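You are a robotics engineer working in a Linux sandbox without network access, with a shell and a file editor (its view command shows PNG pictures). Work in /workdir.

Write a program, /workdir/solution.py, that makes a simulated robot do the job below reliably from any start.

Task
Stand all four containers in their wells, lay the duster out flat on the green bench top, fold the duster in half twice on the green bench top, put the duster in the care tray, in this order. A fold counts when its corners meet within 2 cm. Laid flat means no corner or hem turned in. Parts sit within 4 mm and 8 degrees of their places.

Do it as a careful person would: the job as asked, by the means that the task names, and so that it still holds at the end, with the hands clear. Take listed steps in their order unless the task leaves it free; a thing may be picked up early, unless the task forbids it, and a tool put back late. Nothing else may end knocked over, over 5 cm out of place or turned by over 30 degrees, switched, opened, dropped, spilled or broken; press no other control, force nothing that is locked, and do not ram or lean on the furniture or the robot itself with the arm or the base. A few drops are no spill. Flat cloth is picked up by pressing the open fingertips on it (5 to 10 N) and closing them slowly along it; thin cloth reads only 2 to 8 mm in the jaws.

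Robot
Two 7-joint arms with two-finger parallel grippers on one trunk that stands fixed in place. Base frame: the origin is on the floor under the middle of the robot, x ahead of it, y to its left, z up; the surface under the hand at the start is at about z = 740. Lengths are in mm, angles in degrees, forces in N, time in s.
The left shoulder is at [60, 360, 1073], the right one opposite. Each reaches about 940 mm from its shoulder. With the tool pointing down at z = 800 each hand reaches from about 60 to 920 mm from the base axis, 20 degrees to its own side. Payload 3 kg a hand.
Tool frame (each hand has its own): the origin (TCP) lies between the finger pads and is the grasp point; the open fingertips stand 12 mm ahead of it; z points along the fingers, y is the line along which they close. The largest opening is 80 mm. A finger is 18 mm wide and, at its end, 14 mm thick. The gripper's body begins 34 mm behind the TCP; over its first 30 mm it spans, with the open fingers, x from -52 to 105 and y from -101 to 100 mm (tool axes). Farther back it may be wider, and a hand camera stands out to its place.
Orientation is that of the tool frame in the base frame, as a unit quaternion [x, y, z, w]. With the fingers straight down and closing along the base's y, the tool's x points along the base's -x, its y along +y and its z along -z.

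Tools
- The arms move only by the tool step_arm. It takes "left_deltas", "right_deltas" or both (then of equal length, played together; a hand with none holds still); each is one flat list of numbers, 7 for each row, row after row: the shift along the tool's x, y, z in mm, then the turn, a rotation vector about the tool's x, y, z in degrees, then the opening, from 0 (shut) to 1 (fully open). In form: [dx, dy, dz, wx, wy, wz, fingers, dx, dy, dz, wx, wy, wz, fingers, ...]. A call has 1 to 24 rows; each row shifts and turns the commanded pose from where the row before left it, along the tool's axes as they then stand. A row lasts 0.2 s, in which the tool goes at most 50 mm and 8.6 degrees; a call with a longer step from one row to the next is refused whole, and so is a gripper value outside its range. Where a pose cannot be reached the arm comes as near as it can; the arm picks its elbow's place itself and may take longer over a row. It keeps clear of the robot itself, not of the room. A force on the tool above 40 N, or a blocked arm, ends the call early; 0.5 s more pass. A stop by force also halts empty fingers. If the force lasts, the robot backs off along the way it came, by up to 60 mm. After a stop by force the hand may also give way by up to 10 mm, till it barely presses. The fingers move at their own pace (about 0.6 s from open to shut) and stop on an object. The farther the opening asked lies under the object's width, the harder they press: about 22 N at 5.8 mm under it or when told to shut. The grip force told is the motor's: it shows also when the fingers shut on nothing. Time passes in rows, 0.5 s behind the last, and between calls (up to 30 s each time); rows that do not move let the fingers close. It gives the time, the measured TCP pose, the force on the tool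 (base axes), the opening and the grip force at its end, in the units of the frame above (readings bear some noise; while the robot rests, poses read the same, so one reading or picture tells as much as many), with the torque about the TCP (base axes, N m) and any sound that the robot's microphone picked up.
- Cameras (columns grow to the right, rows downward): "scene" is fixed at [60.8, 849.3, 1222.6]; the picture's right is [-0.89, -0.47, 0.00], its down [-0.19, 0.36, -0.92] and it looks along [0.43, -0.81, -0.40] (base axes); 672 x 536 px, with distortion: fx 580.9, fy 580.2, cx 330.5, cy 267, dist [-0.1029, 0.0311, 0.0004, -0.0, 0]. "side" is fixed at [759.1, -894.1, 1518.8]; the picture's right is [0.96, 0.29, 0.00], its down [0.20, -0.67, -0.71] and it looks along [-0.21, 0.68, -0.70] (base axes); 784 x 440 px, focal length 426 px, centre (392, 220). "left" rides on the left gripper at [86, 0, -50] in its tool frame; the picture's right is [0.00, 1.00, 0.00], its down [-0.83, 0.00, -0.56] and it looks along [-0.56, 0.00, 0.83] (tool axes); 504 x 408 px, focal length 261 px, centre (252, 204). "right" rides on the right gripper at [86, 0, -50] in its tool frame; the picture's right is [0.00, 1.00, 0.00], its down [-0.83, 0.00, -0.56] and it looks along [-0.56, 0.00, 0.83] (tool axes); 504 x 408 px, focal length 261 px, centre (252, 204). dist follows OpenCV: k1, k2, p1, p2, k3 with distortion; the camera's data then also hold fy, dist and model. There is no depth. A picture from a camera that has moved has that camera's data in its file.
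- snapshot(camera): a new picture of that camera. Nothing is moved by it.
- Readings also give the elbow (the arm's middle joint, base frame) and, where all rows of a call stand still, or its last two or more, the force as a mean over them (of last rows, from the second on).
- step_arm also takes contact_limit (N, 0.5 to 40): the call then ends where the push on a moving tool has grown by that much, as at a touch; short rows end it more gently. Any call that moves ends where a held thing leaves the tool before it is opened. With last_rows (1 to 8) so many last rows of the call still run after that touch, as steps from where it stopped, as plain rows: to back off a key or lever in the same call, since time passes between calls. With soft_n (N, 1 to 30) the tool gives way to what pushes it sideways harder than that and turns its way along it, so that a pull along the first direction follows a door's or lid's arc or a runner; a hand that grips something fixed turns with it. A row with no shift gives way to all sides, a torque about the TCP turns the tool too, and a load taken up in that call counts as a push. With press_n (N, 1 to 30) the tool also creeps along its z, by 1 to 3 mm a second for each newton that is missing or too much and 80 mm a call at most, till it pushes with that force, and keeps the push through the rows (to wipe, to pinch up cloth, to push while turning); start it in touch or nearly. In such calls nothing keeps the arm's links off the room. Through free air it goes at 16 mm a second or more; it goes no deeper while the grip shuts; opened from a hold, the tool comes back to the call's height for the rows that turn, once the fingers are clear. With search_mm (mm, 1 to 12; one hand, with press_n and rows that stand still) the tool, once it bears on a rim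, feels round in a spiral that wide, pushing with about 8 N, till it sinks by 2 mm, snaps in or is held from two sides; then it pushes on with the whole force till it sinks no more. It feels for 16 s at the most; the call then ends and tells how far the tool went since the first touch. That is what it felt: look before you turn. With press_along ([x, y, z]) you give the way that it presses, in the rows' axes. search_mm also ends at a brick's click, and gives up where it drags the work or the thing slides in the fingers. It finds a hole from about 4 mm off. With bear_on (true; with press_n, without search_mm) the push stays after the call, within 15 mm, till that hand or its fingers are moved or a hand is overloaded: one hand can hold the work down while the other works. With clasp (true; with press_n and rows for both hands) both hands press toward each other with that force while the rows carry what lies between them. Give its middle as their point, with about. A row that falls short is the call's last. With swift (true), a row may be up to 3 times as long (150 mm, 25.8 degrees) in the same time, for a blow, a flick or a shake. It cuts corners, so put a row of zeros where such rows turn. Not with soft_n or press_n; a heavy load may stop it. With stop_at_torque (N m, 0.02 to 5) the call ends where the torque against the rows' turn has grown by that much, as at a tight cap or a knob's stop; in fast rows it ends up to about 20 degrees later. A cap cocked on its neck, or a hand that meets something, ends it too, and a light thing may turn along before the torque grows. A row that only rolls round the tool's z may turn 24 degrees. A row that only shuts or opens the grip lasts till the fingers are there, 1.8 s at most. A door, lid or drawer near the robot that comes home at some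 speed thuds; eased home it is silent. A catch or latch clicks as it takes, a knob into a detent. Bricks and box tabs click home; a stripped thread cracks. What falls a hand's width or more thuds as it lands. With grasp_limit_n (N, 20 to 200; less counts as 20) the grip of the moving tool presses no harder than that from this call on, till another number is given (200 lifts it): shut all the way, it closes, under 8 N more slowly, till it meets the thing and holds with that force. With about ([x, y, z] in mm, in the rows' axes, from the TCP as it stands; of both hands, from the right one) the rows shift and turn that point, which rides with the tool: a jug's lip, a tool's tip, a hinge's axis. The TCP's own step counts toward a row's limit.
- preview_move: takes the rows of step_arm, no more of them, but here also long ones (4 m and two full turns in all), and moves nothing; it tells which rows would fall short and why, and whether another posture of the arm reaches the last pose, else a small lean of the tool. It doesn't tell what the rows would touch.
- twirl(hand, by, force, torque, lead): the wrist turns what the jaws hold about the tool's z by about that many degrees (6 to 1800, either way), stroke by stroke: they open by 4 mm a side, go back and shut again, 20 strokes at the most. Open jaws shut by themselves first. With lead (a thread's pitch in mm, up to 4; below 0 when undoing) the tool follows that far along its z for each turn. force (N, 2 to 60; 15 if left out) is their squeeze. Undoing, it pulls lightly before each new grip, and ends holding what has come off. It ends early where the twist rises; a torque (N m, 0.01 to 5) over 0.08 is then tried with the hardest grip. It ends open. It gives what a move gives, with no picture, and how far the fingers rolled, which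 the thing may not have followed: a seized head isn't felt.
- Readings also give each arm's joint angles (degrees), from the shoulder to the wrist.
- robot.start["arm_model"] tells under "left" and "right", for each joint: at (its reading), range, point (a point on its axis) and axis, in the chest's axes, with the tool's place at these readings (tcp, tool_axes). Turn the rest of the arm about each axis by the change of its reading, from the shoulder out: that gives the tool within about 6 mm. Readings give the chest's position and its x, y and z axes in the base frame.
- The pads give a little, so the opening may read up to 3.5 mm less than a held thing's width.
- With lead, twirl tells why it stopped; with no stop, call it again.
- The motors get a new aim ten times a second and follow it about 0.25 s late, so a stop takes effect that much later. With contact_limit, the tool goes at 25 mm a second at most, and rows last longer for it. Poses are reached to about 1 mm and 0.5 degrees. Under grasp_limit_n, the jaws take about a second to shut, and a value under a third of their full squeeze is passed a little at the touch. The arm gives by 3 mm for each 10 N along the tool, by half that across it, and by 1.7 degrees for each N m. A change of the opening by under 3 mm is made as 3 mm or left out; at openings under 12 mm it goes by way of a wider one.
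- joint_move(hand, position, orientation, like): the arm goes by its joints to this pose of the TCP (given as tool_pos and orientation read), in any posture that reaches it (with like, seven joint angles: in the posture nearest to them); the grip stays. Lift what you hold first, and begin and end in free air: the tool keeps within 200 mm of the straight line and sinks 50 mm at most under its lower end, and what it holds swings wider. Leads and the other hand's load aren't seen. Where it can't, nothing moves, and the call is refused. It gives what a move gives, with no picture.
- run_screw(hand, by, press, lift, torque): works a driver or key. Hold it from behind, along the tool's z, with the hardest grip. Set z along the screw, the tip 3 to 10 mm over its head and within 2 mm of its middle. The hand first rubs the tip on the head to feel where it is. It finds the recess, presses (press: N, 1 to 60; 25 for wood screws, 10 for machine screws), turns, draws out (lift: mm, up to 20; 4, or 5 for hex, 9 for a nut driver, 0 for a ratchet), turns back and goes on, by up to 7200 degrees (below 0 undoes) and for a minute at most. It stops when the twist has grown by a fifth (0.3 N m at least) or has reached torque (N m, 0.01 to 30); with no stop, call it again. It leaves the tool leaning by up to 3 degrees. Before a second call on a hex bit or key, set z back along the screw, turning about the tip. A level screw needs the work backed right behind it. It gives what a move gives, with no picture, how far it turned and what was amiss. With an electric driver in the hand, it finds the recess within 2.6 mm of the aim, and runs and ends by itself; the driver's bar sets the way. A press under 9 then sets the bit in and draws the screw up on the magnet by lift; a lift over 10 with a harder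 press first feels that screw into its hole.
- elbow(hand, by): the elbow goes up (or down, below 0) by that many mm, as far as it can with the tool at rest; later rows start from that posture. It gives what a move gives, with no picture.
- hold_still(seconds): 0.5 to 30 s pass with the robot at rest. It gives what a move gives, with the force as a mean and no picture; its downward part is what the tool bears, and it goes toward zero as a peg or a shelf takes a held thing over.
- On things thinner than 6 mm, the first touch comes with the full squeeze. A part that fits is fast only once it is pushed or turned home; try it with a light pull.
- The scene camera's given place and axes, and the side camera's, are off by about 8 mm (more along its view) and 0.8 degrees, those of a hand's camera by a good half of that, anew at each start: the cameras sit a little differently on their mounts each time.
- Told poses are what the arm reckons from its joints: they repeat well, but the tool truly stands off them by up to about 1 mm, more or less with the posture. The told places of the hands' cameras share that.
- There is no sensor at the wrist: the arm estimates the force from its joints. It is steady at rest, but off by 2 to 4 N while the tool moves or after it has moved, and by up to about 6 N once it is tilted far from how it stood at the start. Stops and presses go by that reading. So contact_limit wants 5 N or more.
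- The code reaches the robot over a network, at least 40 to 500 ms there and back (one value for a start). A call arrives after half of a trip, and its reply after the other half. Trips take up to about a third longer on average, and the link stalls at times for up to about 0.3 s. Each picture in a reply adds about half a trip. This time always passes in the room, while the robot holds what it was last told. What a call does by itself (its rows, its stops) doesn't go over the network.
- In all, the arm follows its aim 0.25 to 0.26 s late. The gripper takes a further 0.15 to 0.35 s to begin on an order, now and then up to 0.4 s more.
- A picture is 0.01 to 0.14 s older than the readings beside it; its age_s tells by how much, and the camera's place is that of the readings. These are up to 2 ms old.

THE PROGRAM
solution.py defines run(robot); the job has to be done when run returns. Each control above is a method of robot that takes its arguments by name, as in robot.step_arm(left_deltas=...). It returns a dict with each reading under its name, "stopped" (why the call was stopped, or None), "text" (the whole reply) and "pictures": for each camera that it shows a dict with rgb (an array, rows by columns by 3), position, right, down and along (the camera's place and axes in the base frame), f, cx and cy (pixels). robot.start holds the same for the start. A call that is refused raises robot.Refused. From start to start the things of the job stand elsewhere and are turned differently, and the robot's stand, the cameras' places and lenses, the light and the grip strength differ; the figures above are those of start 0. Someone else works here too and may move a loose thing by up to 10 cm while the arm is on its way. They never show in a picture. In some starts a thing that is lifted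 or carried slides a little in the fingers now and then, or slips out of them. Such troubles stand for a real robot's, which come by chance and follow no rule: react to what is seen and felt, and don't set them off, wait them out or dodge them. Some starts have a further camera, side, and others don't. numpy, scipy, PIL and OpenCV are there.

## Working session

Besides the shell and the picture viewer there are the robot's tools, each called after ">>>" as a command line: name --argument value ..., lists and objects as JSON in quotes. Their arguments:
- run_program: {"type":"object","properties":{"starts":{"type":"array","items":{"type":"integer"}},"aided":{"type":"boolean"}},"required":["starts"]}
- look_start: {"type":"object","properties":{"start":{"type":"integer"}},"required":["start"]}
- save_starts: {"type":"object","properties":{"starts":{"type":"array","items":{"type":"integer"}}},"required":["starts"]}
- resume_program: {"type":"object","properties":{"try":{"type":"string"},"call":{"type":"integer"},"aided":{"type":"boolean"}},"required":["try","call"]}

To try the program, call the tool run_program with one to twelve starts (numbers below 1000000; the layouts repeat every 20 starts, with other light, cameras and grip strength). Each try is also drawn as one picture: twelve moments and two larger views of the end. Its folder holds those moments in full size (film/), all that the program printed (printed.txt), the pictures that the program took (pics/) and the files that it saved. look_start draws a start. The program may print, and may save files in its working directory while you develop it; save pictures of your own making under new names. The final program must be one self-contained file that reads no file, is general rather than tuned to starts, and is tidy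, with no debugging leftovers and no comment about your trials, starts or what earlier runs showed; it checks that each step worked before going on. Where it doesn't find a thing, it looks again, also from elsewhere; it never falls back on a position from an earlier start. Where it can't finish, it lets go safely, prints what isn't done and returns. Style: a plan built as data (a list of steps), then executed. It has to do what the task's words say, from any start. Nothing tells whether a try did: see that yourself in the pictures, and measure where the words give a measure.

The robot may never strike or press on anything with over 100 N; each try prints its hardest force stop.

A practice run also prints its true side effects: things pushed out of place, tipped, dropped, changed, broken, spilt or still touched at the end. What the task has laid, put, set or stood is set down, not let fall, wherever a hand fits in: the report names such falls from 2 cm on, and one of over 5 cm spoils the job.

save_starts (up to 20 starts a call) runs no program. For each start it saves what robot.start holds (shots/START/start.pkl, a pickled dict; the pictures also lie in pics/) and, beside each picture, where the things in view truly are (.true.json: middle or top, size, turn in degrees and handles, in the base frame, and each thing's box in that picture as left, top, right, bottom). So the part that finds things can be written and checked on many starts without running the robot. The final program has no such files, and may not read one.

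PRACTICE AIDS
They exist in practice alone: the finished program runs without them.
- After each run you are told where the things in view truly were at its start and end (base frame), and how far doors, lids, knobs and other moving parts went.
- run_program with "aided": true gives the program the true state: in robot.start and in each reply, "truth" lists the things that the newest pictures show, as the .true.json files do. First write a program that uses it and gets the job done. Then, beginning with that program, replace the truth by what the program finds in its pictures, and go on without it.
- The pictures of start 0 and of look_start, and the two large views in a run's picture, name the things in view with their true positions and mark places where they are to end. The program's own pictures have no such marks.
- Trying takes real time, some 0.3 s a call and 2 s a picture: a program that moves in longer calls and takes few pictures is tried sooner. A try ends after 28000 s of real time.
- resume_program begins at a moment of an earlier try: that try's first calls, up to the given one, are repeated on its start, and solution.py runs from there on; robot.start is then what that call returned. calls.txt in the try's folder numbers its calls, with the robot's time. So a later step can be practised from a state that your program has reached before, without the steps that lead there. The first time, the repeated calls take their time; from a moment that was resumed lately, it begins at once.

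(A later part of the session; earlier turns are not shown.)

```bash
cd /workdir; sed -n 138,164p src/f_bench.py; cat dev/tail.py; cat dev/build.sh; cat dev/x_dry.py; cat dev/sub.py
```

```text
def survey(job):
    """Find the bench's edges and the tray, and learn from several views of them how the hand cameras sit."""
    views = job.look_with_both({hand: camera_pose([400, SIDE[hand] * 260, 1160], 0, -22) for hand in HANDS})
    bench = np.vstack([bench_pixels(view) for view in views.values()])
    if len(bench) < 20000:
        raise Setback("the bench is not in sight")
    front, end = np.percentile(bench[:, 0], 0.2), np.percentile(bench[:, 1], 99.8)

    views = job.look_with_both({hand: job.viewpoint(hand, np.array([front + 220, y])) for hand, y in (("left", end - 200), ("right", -330))})
    job.tints = {hand: view.tint for hand, view in views.items()}
    job.wall = np.percentile(bench_pixels(views["left"])[:, 0], 99.7)
    tray = rough_tray(views["right"], (front - 30, -800, job.wall, 100), range(-24, 25, 4))
    if tray is None:
        raise Setback("the tray is not in sight")
    tray = fit_tray(views["right"], tray, [container.well for container in CONTAINERS])[0]

    lanes = {"left": max(end - 140, 200), "right": min(tray.middle[1] + 60, -200)}
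    shots = [views]
    for inward, z, yaw in SURVEY_VIEWS:
        shots.append(job.look_with_both({hand: camera_pose([min(front + inward, 720 if yaw < 0 else 620), y, z], -SIDE[hand] * yaw, -22)
                                         for hand, y in lanes.items()}))
    fits = {hand: fit_mount([views[hand] for views in shots], front, end, tray) for hand in HANDS}
    job.mounts = {hand: fit[0] for hand, fit in fits.items()}
    job.front, job.end = np.mean([fit[1] for fit in fits.values()]), fits["left"][2]
    job.tray = tray
    job.track_tray(shots[0]["right"])
    job.duster_at = np.array([job.front + 250, job.middle_y(200)])


# ================================================================ DEV TAIL
import os, json, time, traceback, pickle, sys
from PIL import Image
np.set_printoptions(precision=1, suppress=True, linewidth=220)
_LOG = open("log.txt", "a", buffering=1); _J = [None]; _T = {}; _T0 = time.time(); _last = {}
FULL = {'wax stick': 'wax stick', 'grease tub': 'grease tub', 'polish pot': 'metal polish pot', 'oil bottle': 'light oil bottle'}
def log(*a): print(f"{_J[0].reading.get('clock', 0):5.0f} #{_last.get('n', 0)}", *a, file=_LOG)
def _wrap(owner, name, after=None, before=None):
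    f = owner[name] if isinstance(owner, dict) else getattr(owner, name)
    def g(*a, **k):
        if before: before(*a, **k)
        r = f(*a, **k)
        if after:
            try: after(r, *a, **k)
            except Exception as e: log("logerr", name, repr(e))
        return r
    owner.__setitem__(name, g) if isinstance(owner, dict) else setattr(owner, name, g)
G = globals()
def _call(r, job, tool, **k):
    _last['n'] = _last.get('n', 0) + 1
    for t in r.get('truth') or []: _T[t['name'] + ('_top' if 'top' in t else '')] = t
    if r.get('stopped') and 'as much as was asked' not in r['stopped']: log('  STOP', r['stopped'][:110], job.place('left'), job.place('right'))
    if tool == 'snapshot':
        p = dict(r['pictures'][k['camera']]); Image.fromarray(p.pop('rgb')).save(f"s{_last['n']:03d}.png")
        pickle.dump((p, k['camera'], job.mounts, job.tints, r.get('truth')), open(f"s{_last['n']:03d}.pkl", 'wb'))
    if tool in ('joint_move', 'elbow'): log('  ', tool, k['hand'], r[k['hand'] + '_joint angles'], job.place(k['hand']))
    if 'out of reach' in r.get('text', ''): log('  REACH', [l[:170] for l in r['text'].split('\n') if 'out of reach' in l], *[f"{job.place(h).round()} q {np.round(job.reading[h + '_joint angles']).astype(int)}" for h in HANDS])
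    if r.get('sound'): log('  sound', r['sound'])
    if time.time() - _T0 > LIMIT: raise KeyboardInterrupt
_wrap(Arms, 'call', _call)
_wrap(Job, '__init__', lambda r, job, robot: _J.__setitem__(0, job))
def dtruth():
    d = _T.get('duster')
    if not d: return ''
    C = np.array(d['own_corners']); s = norm(C - np.roll(C, -1, 0))
    return f"T {' '.join('(%d,%d,%d)' % tuple(c) for c in C - [0, 0, 740])} sides {s.round()} max {norm(C[:, None] - C).max():.0f} open {d['lies_open']} top {d['top_z'] - 740:.0f}"
_n = [0]
def plan_picture(view, cloth, tag):
    c = (cloth.outline.min(0) + cloth.outline.max(0)) / 2
    X, Y = np.meshgrid(c[0] + np.arange(220, -220, -1.), c[1] + np.arange(220, -220, -1.), indexing='ij')
    uv = view.project(at(np.stack([X, Y], -1), 742)).astype(np.float32)
    im = cv2.remap(view.rgb, uv[..., 0] - .5, uv[..., 1] - .5, cv2.INTER_LINEAR).clip(0, 255).astype(np.uint8)
    px = lambda q: (int(round(c[1] + 220 - q[1])), int(round(c[0] + 220 - q[0])))
    for k in cloth.corners(): cv2.circle(im, px(cloth.outline[k]), 6, (0, 0, 255), 1)
    if 'duster' in _T:
        for i, q in enumerate(_T['duster']['own_corners']): cv2.circle(im, px(q), 2, (255, 0, 0), -1)
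    _n[0] += 1; cv2.putText(im, f"{_n[0]} {tag} t{_J[0].reading['clock']:.0f}", (4, 434), 0, .6, (255, 255, 255), 1)
    Image.fromarray(im).save(f"d{_n[0]:02d}.png")
def _cloth(r, cloth, view, z=742):
    tag = [f.name for f in traceback.extract_stack() if f.name not in ('g', '_cloth', '__init__', 'see_duster')][-1]
    plan_picture(view, cloth, tag); b = cloth.box(0)
    pickle.dump(cloth.outline, open(f"o{_n[0]:02d}.pkl", "wb"))
    log(f"cloth {_n[0]} {tag} whole {int(cloth.whole)} area {cloth.area / 316 ** 2:.2f} L {b.lengths} W {b.widths} ang {b.angle:.1f} stray {b.stray:.1f} blunt {b.blunt:.1f} hems {len(cloth.hems())} near {b.corners[[0, 3], 0] - _J[0].front}", dtruth())
_wrap(Cloth, '__init__', _cloth)
def _survey(job):
    log('survey front %.1f end %.1f wall %.1f' % (job.front, job.end, job.wall), 'tray', job.tray.middle, round(job.tray.angle, 2), 'T', _T.get('care tray', {}).get('centre'), 'mounts', *[m.round(2).tolist() for m in job.mounts.values()])
def _sight(r, job, view, c):
    t = _T.get(FULL[c.name], {})
    if r: log(f"  sight {c.name} {r.foot} {'' if r.stands else 'LYING %.0f' % heading(r.axis)} {r.match:.2f} T {t.get('centre')} {t.get('tilt') or ''}")
    else: log('  sight', c.name, 'none', t.get('centre'))
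_wrap(G, 'sight', _sight)
_wrap(G, 'pick_up', lambda r, job, g, c, s: log('  picked w', job.width(g.hand)), lambda job, g, c, s: log('pick', c.name, g.hand, g.pose.place, 'yaw %.0f' % yaw_of(g.hand, g.pose.attitude), 'lean %.0f' % np.degrees(np.arccos(min(1,-g.pose.attitude.apply(UP)[2]))), g.stands, 'merit %.0f' % g.merit))
_wrap(G, 'set_down', lambda r, job, h, c, p: log('  set down', p.place, 'yaw %.0f' % yaw_of(h, p.attitude)))
def _held(r, job, view, c, seat):
    t = _T.get(FULL[c.name], {})
    log('  held seat', seat, 'foot-tcp', r - job.place('right'), 'mid', r + UP * c.height / 2, 'T', t.get('centre'), t.get('tilt'), 'well', job.well(c), 'lift %.1f' % job.tray.lift, 'share %.2f' % _last['share'])
_wrap(G, 'held_foot', _held)
_wrap(G, 'fit_tray', lambda r, *a: _last.__setitem__('share', r[1]))
_wrap(Arms, 'touch', lambda r, job, h, s, f=6: log('  touch', r, job.place(h), job.reading[h + '_contact_force']))
_wrap(G, 'stands_in_well', lambda r, job, v, c: log('  in well', c.name, r, _T.get(FULL[c.name], {}).get('centre'), _T.get(FULL[c.name], {}).get('tilt'), 'tray', _T.get('care tray', {}).get('centre')))
_wrap(G, 'pinch', lambda r, job, s: log('  pinched', [job.width(h) for h in s]), lambda job, s: log('pinch', {h: (q.round().tolist(), round(heading(r))) for h, (q, r) in s.items()}))
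_wrap(G, 'lay', None, lambda job, way, span, *a: log('lay', way, 'span %.0f' % span, rel((job.place('left') + job.place('right')) / 2)))
def rel(p):
    d = _T.get('duster'); return str((np.array(d['own_corners']) - p).round().astype(int).tolist()).replace(' ', '') if d else None
_wrap(G, 'see_hanging', lambda r, job, h: log('hang', h, 'L %.0f' % (job.place(h) - lowest(r))[2], 'tip', lowest(r) - job.place(h), 'wid', [np.ptp(layer(r, lowest(r)[2] + k), axis=0)[:2].astype(int).tolist() for k in (60, 70, 80)], rel(job.place(h))))
_wrap(G, 'take_in_air', lambda r, job, h, spot: log('  air', h, r, job.width(h), rel(spot), 'q', np.round(job.reading[h + '_joint angles']).astype(int)))
_wrap(G, 'scoop', lambda r, job, hs, t: log('  scooped', [job.width(h) for h in hs]))
_wrap(G, 'slide', None, lambda job, a, b, *r: log('slide', a[0], round(a[1], 1), '->', b[0], round(b[1], 1)))
_print = print
def print(*a, **k):
    if k: return _print(*a, **k)
    log('==', *a)
    if a[0].startswith('done'): _last['done'] = a[0][6:40]
    else:
        _last['sb'] = _last.get('sb', 0) + 1
        if _last['sb'] >= MAXSB: raise KeyboardInterrupt
def _state(job):
    with open('state.pkl', 'ab') as f: pickle.dump((_last['n'], {k: getattr(job, k) for k in ('mounts', 'tints', 'front', 'end', 'wall', 'duster_at', 'packet_angle')}, (job.tray.middle, job.tray.angle), len(job.stowed)), f)
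for _i, _s in enumerate(PLAN):
    def _do(job, f=_s.do, i=_i):
        f(job)
        if i == 0: _survey(job)
        _state(job)
    object.__setattr__(_s, 'do', _do)
def resume(folder, done):
    """begin after so many finished steps of that try"""
    with open(f'/workdir/runs/{folder}/state.pkl', 'rb') as f: st = [pickle.load(f) for _ in range(done)][-1]
    def setup(r, job, robot):
        vars(job).update(st[1]); job.tray = Tray(*st[2]); job.stowed = list(CONTAINERS[:st[3]]); _last['n'] = st[0]
    _wrap(Job, '__init__', setup)
    done_first = [True]
    for s in PLAN[:done]:
        def skip(job, f=s.do, k=[0]):
            k[0] += 1
            if k[0] > 1: f(job)
        object.__setattr__(s, 'do', skip)
_run = run
def run(robot):
    try: _run(robot)
    except KeyboardInterrupt: _print('TIME')
    except Exception: log(traceback.format_exc()); _print(traceback.format_exc()[-100:])
    _print(f"last done: {_last.get('done')}; setbacks {_last.get('sb', 0)}; end {_J[0].reading['clock']:.0f}s real {time.time() - _T0:.0f}s cpu {time.process_time():.0f}")
LIMIT = 3000; MAXSB = 8
#!/bin/bash
# build.sh [final | extra dev code]
cd /workdir; cat src/[a-z]_*.py > solution.py
if [ "$1" != final ]; then cat dev/tail.py >> solution.py; echo "$1" >> solution.py; fi
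python3 -m py_compile solution.py && wc -l solution.py
python3 dev/names.py; python3 -c "import solution" && rm -f log.txt
LIMIT=600; MAXSB=2
def _dry(job):
    def st(tag):
        log(tag, *[f"{h[0]} {job.place(h).round()} q {np.round(job.reading[h + '_joint angles']).astype(int)} el {np.round(job.reading[h + '_elbow'])}" for h in HANDS])
    def tr(tag, f):
        try: f(); st('OK ' + tag)
        except (Setback, job.robot.Refused) as e: st('FAIL ' + tag + ' ' + str(e)[:100])
    def home():
        job.rise(HANDS, 60)
        for h in HANDS: job.park(h)
    def jm(h, p, like): job.call("joint_move", hand=h, position=p.place.tolist(), orientation=p.attitude.as_quat().tolist(), like=list(like))
    tilt = turn("y", -SCOOP_TILT)
    def sp(y, rot, inward, height): return Pose(np.array([job.front + inward, y, BENCH_Z + height]) + tilt.apply([40, 0, FINGERTIP]), tilt * rot, 80)
    y = job.middle_y(190)
    def S(inward, h, t, span=134): return abreast(np.array([job.front + inward, y]), span, BENCH_Z + h, tilt=t, lean=8)
    hands = {hand: (y + SIDE[hand] * 67, attitude(-90 * SIDE[hand], 8)) for hand in HANDS}
    home()
    for var in 'AB':
        tr('pre', lambda: job.travel(S(60, 160, 0, 320)))
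        for h in HANDS:
            if var == 'A': tr('jmA', lambda: jm(h, S(0, 80, 20, 180)[h], (-25, 28, 68, 159, -110, 30, 58)))
            else: tr('jmB', lambda: jm(h, S(120, 150, 10, 200)[h], (-45, 32, 76, 153, -65, 30, 0)))
        if var == 'B': tr('in', lambda: move_abreast(job, [S(55, 110, 15), S(10, 75, 20)], step=30, rest=1))
        tr('scoop', lambda: job.move({h: [sp(*hands[h], -35, 50), sp(*hands[h], -35, -19)] for h in HANDS}, step=30, rest=1))
        tr('scoop b', lambda: job.move({h: [sp(*hands[h], -17, -19), sp(*hands[h], -3, 2), sp(*hands[h], 1, 7)] for h in HANDS}, step=6, rest=1))
        tr('carry', lambda: move_abreast(job, [S(10, 75, 15), S(55, 110, 10), S(135, 140, 0), S(196, 140, 0)], step=20, rest=1))
        tr('out', lambda: move_abreast(job, [S(160, 160, 0, 320)]))
        home()
    for y in (job.middle_y(220) + 30, job.middle_y(190, -60) + 30):
        tr('pre', lambda: job.travel({"right": Pose(np.array([job.front + 60, y, BENCH_Z + 160]), attitude(-90), FULL_OPENING)}))
        tr('jm1', lambda: jm('right', sp(y, attitude(-90), -35, 60), (-15, 32, 68, 150, -88, 42, -145)))
        tr('scoop1', lambda: job.go('right', sp(y, attitude(-90), -35, -19), step=30, rest=1))
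        tr('scoop1 b', lambda: job.go('right', sp(y, attitude(-90), -17, -19), sp(y, attitude(-90), 1, 10), step=6, rest=1))
        def pose(xy, height, angle): return Pose(at(xy, BENCH_Z + height), turn("z", angle) * tilt * attitude(-90))
        tr('carry1', lambda: job.go("right", pose([job.front, y], 60, 0), pose([job.front + 20, y - 40], 110, 25), pose([job.front + 80, y - 120], 135, 65), pose(job.tray.spot(TRAY_BED + [-30, 160]), 135, job.tray.angle + 90), pose(job.tray.spot(TRAY_BED + [-30, -55]), 60, job.tray.angle + 90), step=20, rest=1))
        home()
PLAN[1:] = [Step('dry', _dry, 1)]
def sub(path, old, new, cnt=1):
    path = '/workdir/' + path
    s=open(path).read(); assert s.count(old)>=1, (path, old); open(path,'w').write(s.replace(old,new) if cnt==0 else s.replace(old,new,cnt))
def cut(path, a, b, new):
    path = '/workdir/' + path
    s=open(path).read(); i=s.index(a); j=s.index(b, i+1) if b else len(s); open(path,'w').write(s[:i]+new+s[j:])
A,B,C,D,E,F,G,H,I=['src/'+n+'.py' for n in 'a_head b_view c_things d_cloth e_arms f_bench g_containers h_duster i_plan'.split()]
T='dev/tail.py'
```

```bash
cd /workdir; cat dev/seq.py; python3 dev/seq.py 074 | cut -c1-900; cat dev/pick.py dev/mark.py dev/folds.py; cat dev/kin.py
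```

```text
import sys,re,glob
for d in sorted(glob.glob(f'/workdir/runs/{sys.argv[1]}_start*'),key=lambda d:int(d.split('start')[-1])):
    t=open(d+'/log.txt').read(); t=t[t.rfind('done: stand the oil'):] if 'done: stand the oil' in t else ''
    o=[]
    for l in t.split('\n'):
        if m:=re.search(r'cloth (\d+) (\w+) .*area ([\d.]+).* hems (\d+).*max (\d+)',l): o.append(f"{m[2][:2]}{m[1]}[{m[5] if m[2]=='trail' else m[3].lstrip('0')}{'h' if int(m[4]) else ''}]")
        elif m:=re.search(r'(pinched|scooped|caught) \[(.*)\]',l): o.append(m[1][0]+m[2].replace(' ',''))
        elif m:=re.search(r'hang \w+ L (\d+)',l): o.append('H'+m[1])
        elif m:=re.search(r'air \w+ (\w+) ([-\d.]+)',l): o.append('a'+(m[2] if m[1]=='True' else 'X'))
        elif m:=re.search(r'lay (-?1)',l): o.append('L')
        elif 'setback' in l: o.append('!'+('short' if 'short' in l else 'miss' if 'between' in l else 'left' if 'left the' in l else l.split(': ')[1][-14:].replace(' ','_')))
        elif 'done:' in l and 'stand' not in l: o.append('DONE')
    print(d.split('start')[-1]+':',' '.join(o))
3: fl1[.21] p4.4 H308 a1.9 H346 H356 H358 H346 !could_be_taken fl2[.18] p6.6 H171 a2.8 H235 a2.0 H341 H343 a1.9 L ta3[.77h] p2.8 L fl4[.69h] p2.5,3.0 L fl5[.98h] DONE fo6[.98h] p2.8,2.8 se7[.50h] DONE se8[.50h] se9[.50h] s3.2,3.0 fo10[.26] fo11[.28] se12[.26] DONE se13[.26] se14[.26] s5.8 se15[.25] DONE DONE
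6: fl1[.24] p6.9 H198 a2.6 H341 !_6_(left_hand) fl2[.21] fl3[.20] p4.3 H157 a2.6 H292 a8.6 H271 a2.0 H374 H386 H385 a2.3 L ta4[.64h] !short fl5[.64h] p3.0,3.0 L fl6[.86h] p3.3,2.6 L fl7[.80h] p2.6,3.0 L fl8[.97h] p2.6,3.0 L fl9[.96h] p3.0,3.0 L fl10[.99h] p2.6,3.0 L
7: fl1[.26] p6.4 H240 a2.6 H361 H363 H363 H355 !could_be_taken fl2[.14] fl3[.18] p9.0 !s_not_in_sight fl4[.18] p3.8 H214 a1.9 H323 a2.6 H331 a1.9 H334 a2.2 H348 H352 H353 H333 a1.9 L ta5[.49h] !rner_lies_free fl6[.54h] p4.2 H349 a1.9 H369 H377 H376 H360 !could_be_taken fl7[.23] p3.5
9: fl1[.23] p3.5 H328 aX H329 a2.7 H346 H369 H370 H369 !could_be_taken fl2[.22] p2.3 !s_not_in_sight fl3[.21] p5.1 H208 a2.0 H374 H367 a2.0 L ta4[.54h] !rner_lies_free fl5[.58h] p3.1,3.1 L fl6[.97h] p2.7,3.1 L fl7[.97h] p2.7,3.1 L fl8[.98h] p3.1,3.1 L fl9[.99h] p2.7,3.1 L fl10[.99h] p3.1,3.1 L fl11[.99h]
10: fl1[.23] p4.4 H255 a1.8 H346 H361 H360 H361 !could_be_taken fl2[.18] p2.9 H155 a2.1 H353 H350 H345 a1.8 L ta3[.46h] !rner_lies_free fl4[.57h] p2.9,3.1 L fl5[.97h] DONE fo6[.97h] p2.9,3.1 se7[.50h] DONE se8[.50h] se9[.50h] s2.9,2.6 fo10[.30] fo11[.30] se12[.26] DONE se13[.25] se14[.25] s5.7 se15[.25] DONE DONE
11: fl1[.26] p3.3 H316 a2.3 H347 !_6_(left_hand) fl2[.24] p5.4 H230 a1.9 !_6_(left_hand) fl3[.17] p4.4 !6_(right_hand) fl4[.15] p6.7 !s_not_in_sight fl5[.22] p4.3 !6_(right_hand) fl6[.18] p4.8 !5_(right_hand)
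12: fl1[.26] p3.0 H309 a1.9 H342 H376 H377 !_6_(left_hand) fl2[.20] p3.8 H175 a2.3 H374 H364 H373 H366 !could_be_taken fl3[.17] p4.9 !6_(right_hand) fl4[.13] p4.9 !s_not_in_sight fl5[.14] p12.5 H238 a1.9 H364 !_6_(left_hand) fl6[.21] p3.8 H208 a2.3 H353 !_6_(left_hand)
14: fl1[.22] p3.0 H292 a2.0 H346 H334 H348 H345 !could_be_taken fl2[.22] p3.0 H260 a2.5 H357 H362 H362 H363 !could_be_taken fl3[.21] p3.2 H229 a2.0 H358 H361 H364 H365 !could_be_taken fl4[.19] p3.2 H218 a2.8 H366 H362 H360 aX a2.0 L ta5[.57h] !rner_lies_free fl6[.62h] p2.5,2.8 L
import sys,glob
from PIL import Image, ImageDraw
# pick.py ncols size run:start:n,n,n ...
n,S=int(sys.argv[1]),int(sys.argv[2]); ims=[]
for a in sys.argv[3:]:
    r,s,ks=a.split(':')
    for k in ks.split(','):
        f=f'/workdir/runs/{int(r):03d}_start{s}/'+(f'd{int(k):02d}.png' if k[0].isdigit() else k+'.png')
        im=Image.open(glob.glob(f)[0]).convert('RGB'); im=im.resize((S*im.width//im.height,S),Image.LANCZOS); ImageDraw.Draw(im).text((3,3),f'{s}:{k}',fill=(255,0,0)); ims.append(im)
rows=[ims[i:i+n] for i in range(0,len(ims),n)]
M=Image.new('RGB',(max(sum(i.width for i in r) for r in rows),S*len(rows)))
for y,r in enumerate(rows):
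    x=0
    for im in r: M.paste(im,(x,y*S)); x+=im.width
M.save('/workdir/dev/v.png')
import sys,re,pickle,numpy as np,cv2
from PIL import Image
# mark.py ncols size run:start:n,n  -- plan views with the following pinch drawn in
n,S=int(sys.argv[1]),int(sys.argv[2]); ims=[]
for a in sys.argv[3:]:
    r,s,ks=a.split(':'); d=f'/workdir/runs/{int(r):03d}_start{s}'; t=open(d+'/log.txt').read()
    ks=range(int(ks.split('-')[0]),int(ks.split('-')[1])+1) if '-' in ks else map(int,ks.split(','))
    for k in ks:
        try: im=np.array(Image.open(f'{d}/d{k:02d}.png').convert('RGB'))
        except FileNotFoundError: continue
        o=pickle.load(open(f'{d}/o{k:02d}.pkl','rb')); c=(o.min(0)+o.max(0))/2
        seg=t[t.index(f' cloth {k} '):].split('\n',1)[1].split(' cloth ')[0]
        for x,y,h in re.findall(r"\(\[(-?[\d.]+), (-?[\d.]+)\], (-?\d+)\)",seg):
            u=np.array([np.cos(np.radians(int(h))),np.sin(np.radians(int(h)))]); v=np.array([-u[1],u[0]])
            for g in(-1,1):
                P=[np.array([float(x),float(y)])+g*v*b+u*a for a,b in((-9,32),(9,32),(9,44),(-9,44))]
                cv2.polylines(im,[np.array([(c[1]+220-q[1],c[0]+220-q[0]) for q in P]).astype(np.int32)],True,(255,0,255),2)
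        w=re.findall(r'pinched \[(.*)\]',seg); cv2.putText(im,f"{s}: {w[0] if w else ''} {'SB' if 'setback' in seg else ''}",(4,24),0,.8,(255,255,255),2)
        ims.append(cv2.resize(im,(S,S),interpolation=cv2.INTER_AREA))
while len(ims)%n: ims.append(ims[0]*0)
Image.fromarray(np.vstack([np.hstack(ims[i:i+n]) for i in range(0,len(ims),n)])).save('/workdir/dev/v.png')
import sys,re,glob,numpy as np
for r in sys.argv[1:]:
  for d in sorted(glob.glob(f'/workdir/runs/{r}_start*'),key=lambda d:int(d.split('start')[-1])):
    try: t=open(d+'/log.txt').read()
    except FileNotFoundError: continue
    last=None
    for m in re.finditer(r'cloth (\d+) (see_strip|see_packet) .* L (\[.*?\]) W (\[.*?\]) ang ([-\d.]+) stray ([\d.]+) blunt ([\d.]+).* T (\(.*\)) sides',t):
        C=np.array([[int(v) for v in c.split(',')] for c in re.findall(r'\((.*?)\)',m[8])]); key=C[:,:2].round(-1).tolist()
        if last is not None and abs(C-last).max()<3: continue
        last=C; D=np.linalg.norm(C[:,None]-C,axis=-1); D2=np.linalg.norm(C[:,None,:2]-C[:,:2],axis=-1)
        if m[2]=='see_strip':
            P=[(i,j) for i in range(4) for j in range(i) if D[i,j]<100]; s=' '.join(f"{(C[i]-C[j]).tolist()}" for i,j in P)
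        else: s=f"spread {D.max():.0f}/{D2.max():.0f} {(C-[*C[:,:2].mean(0).round(),0]).astype(int).tolist()}"
        print(d[14:].replace('_start',':'),m[1],m[2][4:],m[3],m[4],'st',m[6],'bl',m[7],s.replace(', ',','))
import pickle,sys,numpy as np
sys.path.insert(0,'/workdir')
exec(open('/workdir/src/a_head.py').read()); exec(open('/workdir/src/e_arms.py').read())
np.set_printoptions(precision=0,suppress=True,linewidth=200)
M=pickle.load(open('/workdir/shots/0/start.pkl','rb'))['arm_model']
def fk(hand,q):
    m=M[hand]; R=np.eye(3); t=np.array([0,0,1073.]); P=[]
    for k in range(7):
        a=unit(np.array(m['axis'][k])); p=np.array(m['point'][k]); P.append(R@p+t)
        r=Rotation.from_rotvec(a*(q[k]-m['at'][k]),degrees=True).as_matrix(); t=t+R@(p-r@p); R=R@r
    return R@np.array(m['tcp'])+t, R@np.array(m['tool_axes']).T, np.array(P)
RG=np.array(M['left']['range'])
def ik(hand,pose,q0,w=1e-3):
    G=pose.attitude.as_matrix()
    def f(q):
        p,R,_=fk(hand,q); return np.r_[p-pose.place,Rotation.from_matrix(G.T@R).as_rotvec(degrees=True)*3,(q-q0)*w]
    r=least_squares(f,np.clip(q0,RG[:,0]+.1,RG[:,1]-.1),bounds=RG.T,max_nfev=60); return r.x,norm(r.fun[:6])
def scoop_pose(front,y,rot,inward,height,tilt=20):
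    t=turn('y',-tilt); return Pose(np.array([front+inward,y,740+height])+t.apply([40,0,12]),t*rot)
if __name__=='__main__':
    print(M['right']['range'])
    rng=np.random.default_rng(0)
    for front in (240,290,340):
        pose=scoop_pose(front,67,attitude(-90,8),-35,-19); S=[]
        for _ in range(70):
            q,e=ik('left',pose,rng.uniform(*RG.T))
            if e<.5:
                if q[1]>0: q=q.copy(); q[:3]=wrap(q[0]+180),-q[1],wrap(q[2]+180)
                S.append((fk('left',q)[2][3],q))
        print(front); last=None
        for e,q in sorted(S,key=lambda s:np.arctan2(s[0][0]-60,s[0][2]-1073)):
            if last is None or norm(e-last)>45: print('  el',e,'q',q); last=e
```

```bash
cd /workdir; python3 dev/mark.py 6 300 74:9:5-11 74:6:4-10 74:3:3-5 74:10:4-5 74:14:5-6; for s in 9 6; do grep -E " cloth .*flatten| lay " runs/074_start$s/log.txt | tail -14 | cut -c1-250; done
```

```text
  447 #246 lay 1 span 349 [[23,238,-71],[17,-29,-212],[-1,-198,0],[52,65,-42]]
  481 #261 cloth 5 flatten whole 1 area 0.58 L [261.2 189.5] W [314.1 319.8] ang -27.3 stray 45.5 blunt 43.9 hems 1 near [189.6 296.4] T (633,233,1) (515,-42,17) (692,-198,16) (712,62,1) sides [300. 236. 261. 188.] max 435 open 0.58 top 30
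  499 #266 lay -1.0 span 268 [[54,139,-33],[-75,-136,-27],[66,-231,-133],[80,19,-133]]
  526 #277 cloth 6 flatten whole 1 area 0.97 L [319.1 311.1] W [308.6 310.1] ang -5.1 stray 13.4 blunt 17.3 hems 2 near [11.9 37.8] T (384,153,1) (359,-153,12) (665,-188,1) (664,105,1) sides [307. 308. 293. 284.] max 442 open 0.98 top 12
  545 #282 lay -1.0 span 279 [[10,155,-33],[-29,-151,-26],[173,-179,-134],[178,111,-134]]
  571 #292 cloth 7 flatten whole 1 area 0.97 L [312.8 312.5] W [314.5 308.4] ang 4.3 stray 13.0 blunt 16.9 hems 2 near [40.   8.9] T (349,153,1) (385,-157,11) (689,-142,1) (641,144,1) sides [312. 305. 290. 292.] max 450 open 0.99 top 13
  594 #297 lay -1.0 span 283 [[-25,154,-31],[1,-155,-28],[204,-144,-135],[151,142,-135]]
  620 #307 cloth 8 flatten whole 1 area 0.98 L [316.5 314.7] W [312.1 311.3] ang 1.0 stray 13.8 blunt 17.8 hems 2 near [35.  24.9] T (368,153,1) (380,-157,12) (689,-159,1) (658,132,1) sides [310. 309. 293. 291.] max 448 open 1.0 top 12
  638 #312 lay -1.0 span 281 [[-6,156,-33],[-12,-153,-28],[191,-158,-135],[163,132,-135]]
  663 #322 cloth 9 flatten whole 1 area 0.99 L [319.3 311. ] W [316.4 313.3] ang -6.1 stray 13.9 blunt 17.7 hems 2 near [ 9.3 44.8] T (387,162,1) (354,-150,12) (664,-186,1) (670,109,1) sides [314. 312. 295. 288.] max 445 open 1.0 top 12
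  682 #327 lay -1.0 span 285 [[15,157,-32],[-32,-152,-28],[169,-178,-134],[179,113,-134]]
  712 #339 cloth 10 flatten whole 1 area 0.99 L [316.3 316.4] W [316.  310.6] ang 2.4 stray 12.9 blunt 18.1 hems 2 near [40.8 23.1] T (363,156,1) (386,-157,11) (694,-148,1) (657,142,1) sides [314. 308. 292. 294.] max 449 open 1.0 top 12
  731 #344 lay -1.0 span 283 [[-12,158,-32],[-5,-156,-29],[197,-150,-134],[157,139,-134]]
  757 #354 cloth 11 flatten whole 1 area 0.99 L [318.2 315.4] W [313.7 313.5] ang 0.9 stray 12.9 blunt 17.9 hems 2 near [26.5 18.5] T (359,156,1) (369,-154,11) (682,-157,1) (652,135,1) sides [310. 313. 294. 294.] max 450 open 1.0 top 12
  345 #203 cloth 3 flatten whole 1 area 0.20 L [139.7 143.2] W [135.4 154.7] ang -32.5 stray 16.0 blunt 19.4 hems 0 near [240.  317.5] T (549,-21,2) (632,-28,1) (599,-3,1) (557,-37,4) sides [83. 41. 54. 18.] max 83 open 0.19 top 84
  468 #271 lay 1 span 354 [[-1,-195,14],[-16,-21,-229],[-16,239,-54],[-3,57,-164]]
  505 #287 cloth 5 flatten whole 1 area 0.64 L [297.9 198.5] W [366.5 294.1] ang -37.2 stray 30.6 blunt 53.8 hems 2 near [133.7 355.8] T (613,-157,1) (427,26,11) (617,272,2) (518,91,1) sides [261. 311. 206. 266.] max 429 open 0.66 top 27
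  524 #292 lay -1.0 span 281 [[43,-237,-133],[-104,-119,-30],[91,126,-32],[-55,7,-132]]
  549 #302 cloth 6 flatten whole 1 area 0.86 L [322.4 245. ] W [295.4 315.6] ang 2.0 stray 23.2 blunt 17.2 hems 2 near [35.5 77.8] T (644,-117,1) (332,-124,7) (363,168,1) (590,177,1) sides [312. 294. 227. 299.] max 400 open 0.86 top 36
  568 #307 lay -1.0 span 273 [[171,-117,-134],[-32,-145,-30],[13,146,-32],[103,177,-134]]
  594 #317 cloth 7 flatten whole 1 area 0.80 L [259.3 277.4] W [290.7 310.4] ang 6.9 stray 18.0 blunt 14.6 hems 2 near [68.2 19.5] T (613,-98,1) (339,-102,6) (306,175,3) (564,195,1) sides [274. 279. 259. 297.] max 411 open 0.81 top 31
  612 #322 lay 1.0 span 265 [[20,-148,-33],[-163,-167,-128],[-200,140,-125],[-17,162,-25]]
  644 #334 cloth 8 flatten whole 1 area 0.97 L [304.5 314.8] W [313.3 313.5] ang 3.7 stray 5.4 blunt 7.7 hems 2 near [67.3 43.4] T (657,-118,1) (359,-136,8) (338,178,6) (640,196,1) sides [299. 315. 303. 314.] max 435 open 0.99 top 15
  663 #339 lay -1.0 span 286 [[201,-144,-135],[0,-155,-32],[-14,157,-29],[176,167,-135]]
  688 #349 cloth 9 flatten whole 1 area 0.96 L [314.7 298.3] W [305.3 319.1] ang 1.4 stray 12.7 blunt 6.7 hems 2 near [13.5 18.9] T (617,-121,1) (300,-121,7) (300,183,3) (602,195,1) sides [317. 304. 302. 316.] max 439 open 0.97 top 18
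  708 #354 lay 1.0 span 283 [[8,-156,-33],[-185,-157,-126],[-193,155,-129],[-12,158,-32]]
  734 #364 cloth 10 flatten whole 1 area 0.99 L [316.3 311.4] W [314.1 315.7] ang 0.1 stray 13.3 blunt 17.6 hems 2 near [41.  40.8] T (645,-126,1) (332,-123,7) (335,193,5) (623,169,1) sides [313. 316. 289. 296.] max 445 open 1.0 top 8
  754 #370 lay -1.0 span 287 [[191,-160,-134],[-13,-156,-31],[-8,157,-29],[171,134,-134]]
```

View /workdir/dev/v.png

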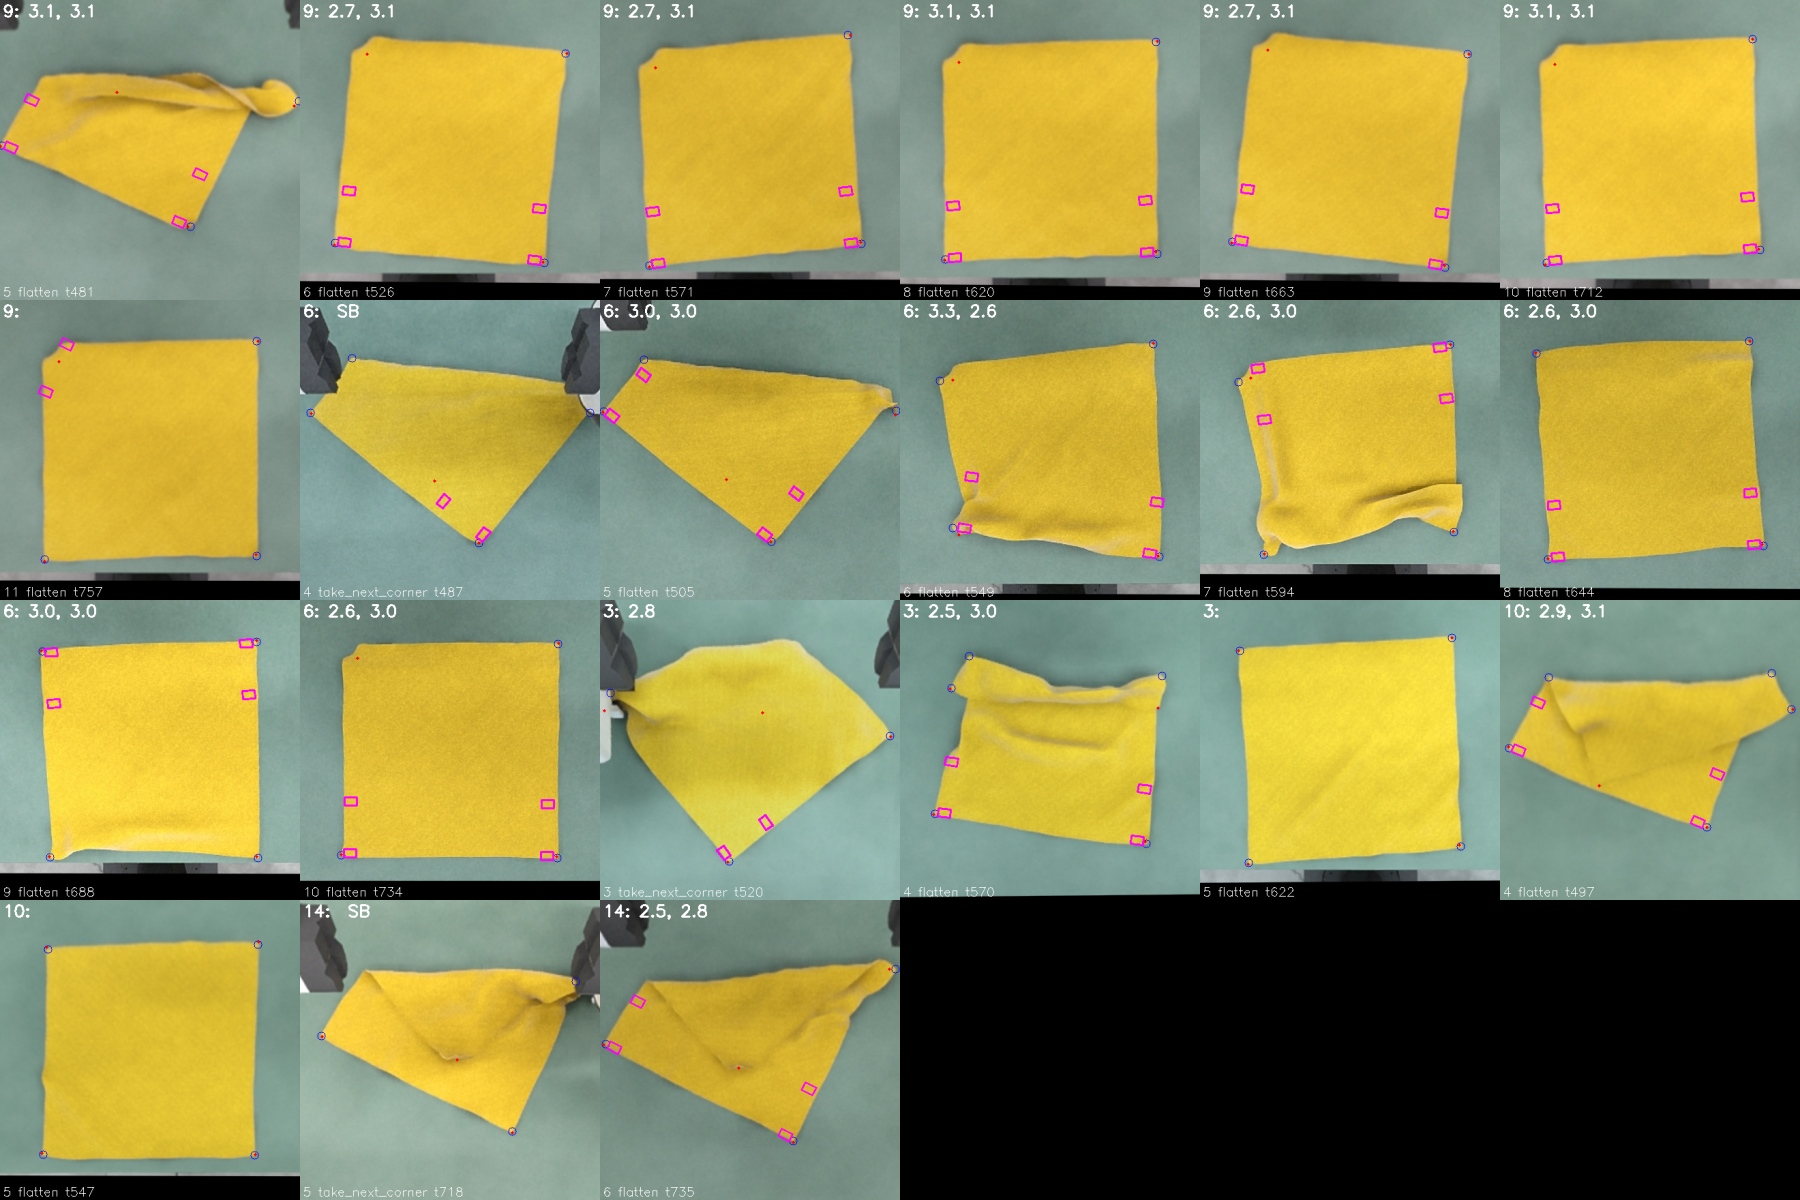

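```bash
cd /workdir; python3 dev/folds.py 066 067 068 069 070 071 072 073 074 | cut -c1-200 | tail -70
```

```text
066:8 13 strip [154.8 161. ] [326.3 321.6] st 11.8 bl 12.4 [-1,-14,-4] [-23,16,0]
071:1 41 strip [159.7 157.2] [325.  319.4] st 1.4 bl 4.3 [2,6,-1] [1,8,-1]
071:1 46 strip [158.4 159. ] [323.4 318.7] st 1.8 bl 3.0 [-2,2,4] [-1,6,6]
071:2 11 strip [159.  159.2] [318.4 316.8] st 2.0 bl 3.5 [3,1,-2] [-3,0,2]
071:2 13 strip [318.3 318.6] [158.4 159.1] st 2.0 bl 3.8 [2,-3,-2] [0,3,3]
071:2 16 packet [158.8 161.4] [160.1 156.6] st 2.6 bl 3.6 spread 10/9 [[6,0,5],[-1,-2,9],[-3,-1,2],[-3,2,4]]
071:2 18 packet [159.5 155.4] [163.3 160.4] st 2.7 bl 6.4 spread 13/9 [[0,6,-1],[1,-1,10],[1,-3,-2],[-2,-3,0]]
071:2 19 packet [158.1 161. ] [159.6 159.5] st 3.1 bl 6.2 spread 13/11 [[-6,-1,10],[-1,-1,20],[3,5,9],[4,-1,11]]
071:4 20 strip [158.9 160. ] [320.3 319.4] st 2.5 bl 4.8 [1,6,-1] [-3,-3,14]
071:4 22 strip [318.2 320.2] [158.2 160.4] st 3.3 bl 4.8 [5,1,-1] [-4,2,15]
071:4 25 packet [155.3 163.5] [157.6 160. ] st 1.3 bl 5.9 spread 15/15 [[6,-2,3],[-9,-1,6],[1,-2,1],[0,3,2]]
071:4 27 packet [158.8 158.7] [162.4 157.5] st 2.4 bl 5.4 spread 20/19 [[3,7,4],[-1,-12,6],[2,4,1],[-3,3,3]]
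071:4 28 packet [159.  159.4] [162.5 157.3] st 2.6 bl 6.1 spread 19/19 [[1,7,3],[-1,-12,4],[2,4,-3],[-4,2,1]]
071:4 29 packet [162.1 154.8] [159.6 157.7] st 1.6 bl 4.6 spread 20/20 [[-8,-1,11],[12,-1,14],[-2,5,9],[-3,-2,11]]
071:5 20 strip [158.9 156. ] [320.7 319.9] st 2.2 bl 2.3 [-2,-8,8] [3,4,-6]
071:5 22 strip [320.5 321.9] [158.2 155.8] st 3.5 bl 3.0 [-8,1,8] [6,-3,-10]
071:5 25 packet [157.6 157.4] [159.9 155.5] st 1.9 bl 2.3 spread 13/10 [[3,0,1],[-2,1,2],[4,1,4],[-5,-3,11]]
071:5 27 packet [157.7 158.2] [159.5 159.1] st 1.5 bl 4.1 spread 23/21 [[1,7,1],[0,2,2],[1,7,4],[-1,-14,11]]
071:5 28 packet [157.6 158.8] [159. 159.] st 1.9 bl 4.1 spread 23/21 [[1,7,1],[0,2,2],[1,7,4],[-1,-14,11]]
071:5 29 packet [159.  156.8] [162.9 159.7] st 5.3 bl 6.9 spread 24/22 [[-4,1,9],[-3,1,11],[-8,1,12],[14,-2,21]]
071:7 18 strip [159.4 158. ] [322.  313.3] st 3.3 bl 5.6 [5,5,-1] [-4,-6,4]
071:7 20 strip [314.3 320.5] [158.9 157.9] st 3.2 bl 5.3 [6,-5,-6] [-5,4,4]
074:3 7 strip [156.6 161.7] [318.8 313.7] st 4.8 bl 6.1 [5,-2,-2] [2,4,10]
074:3 9 strip [316.2 318.4] [157.4 159.7] st 3.6 bl 6.0 [-2,-5,-2] [2,-3,15]
074:3 12 packet [159.8 161.4] [159.  160.7] st 3.2 bl 5.3 spread 17/17 [[5,6,3],[3,2,1],[-4,3,15],[-2,-9,4]]
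074:3 14 packet [158.3 160.4] [161.2 160.2] st 2.6 bl 5.4 spread 17/16 [[-5,4,0],[-1,3,-1],[-3,-5,14],[10,-2,4]]
074:3 15 packet [157.8 159.5] [164.3 157.9] st 4.8 bl 8.5 spread 19/16 [[-5,-5,10],[-3,-1,9],[2,-4,27],[4,8,12]]
074:10 7 strip [159.2 157.1] [319.9 314.8] st 3.6 bl 6.5 [-2,6,1] [2,6,1]
074:10 9 strip [318.5 318.1] [158.  157.3] st 3.0 bl 6.0 [6,2,2] [6,-2,1]
074:10 12 packet [156.3 163.2] [159.6 160.6] st 1.6 bl 4.8 spread 11/10 [[-5,3,1],[0,-2,6],[4,-2,4],[2,1,2]]
074:10 14 packet [158.1 160. ] [162.5 156.2] st 2.0 bl 5.8 spread 9/9 [[-2,-5,1],[3,-1,5],[2,3,3],[-1,1,2]]
074:10 15 packet [157.5 159. ] [157.5 160.1] st 1.5 bl 3.6 spread 11/11 [[6,1,9],[1,-1,14],[-5,0,12],[-2,-1,10]]
```

```bash
cd /workdir; python3 dev/pick.py 5 380 71:4:20,22,25,27,29 71:5:20,22,25,27,29 74:3:7,9,12,14,15
```

```text
(no output)
```

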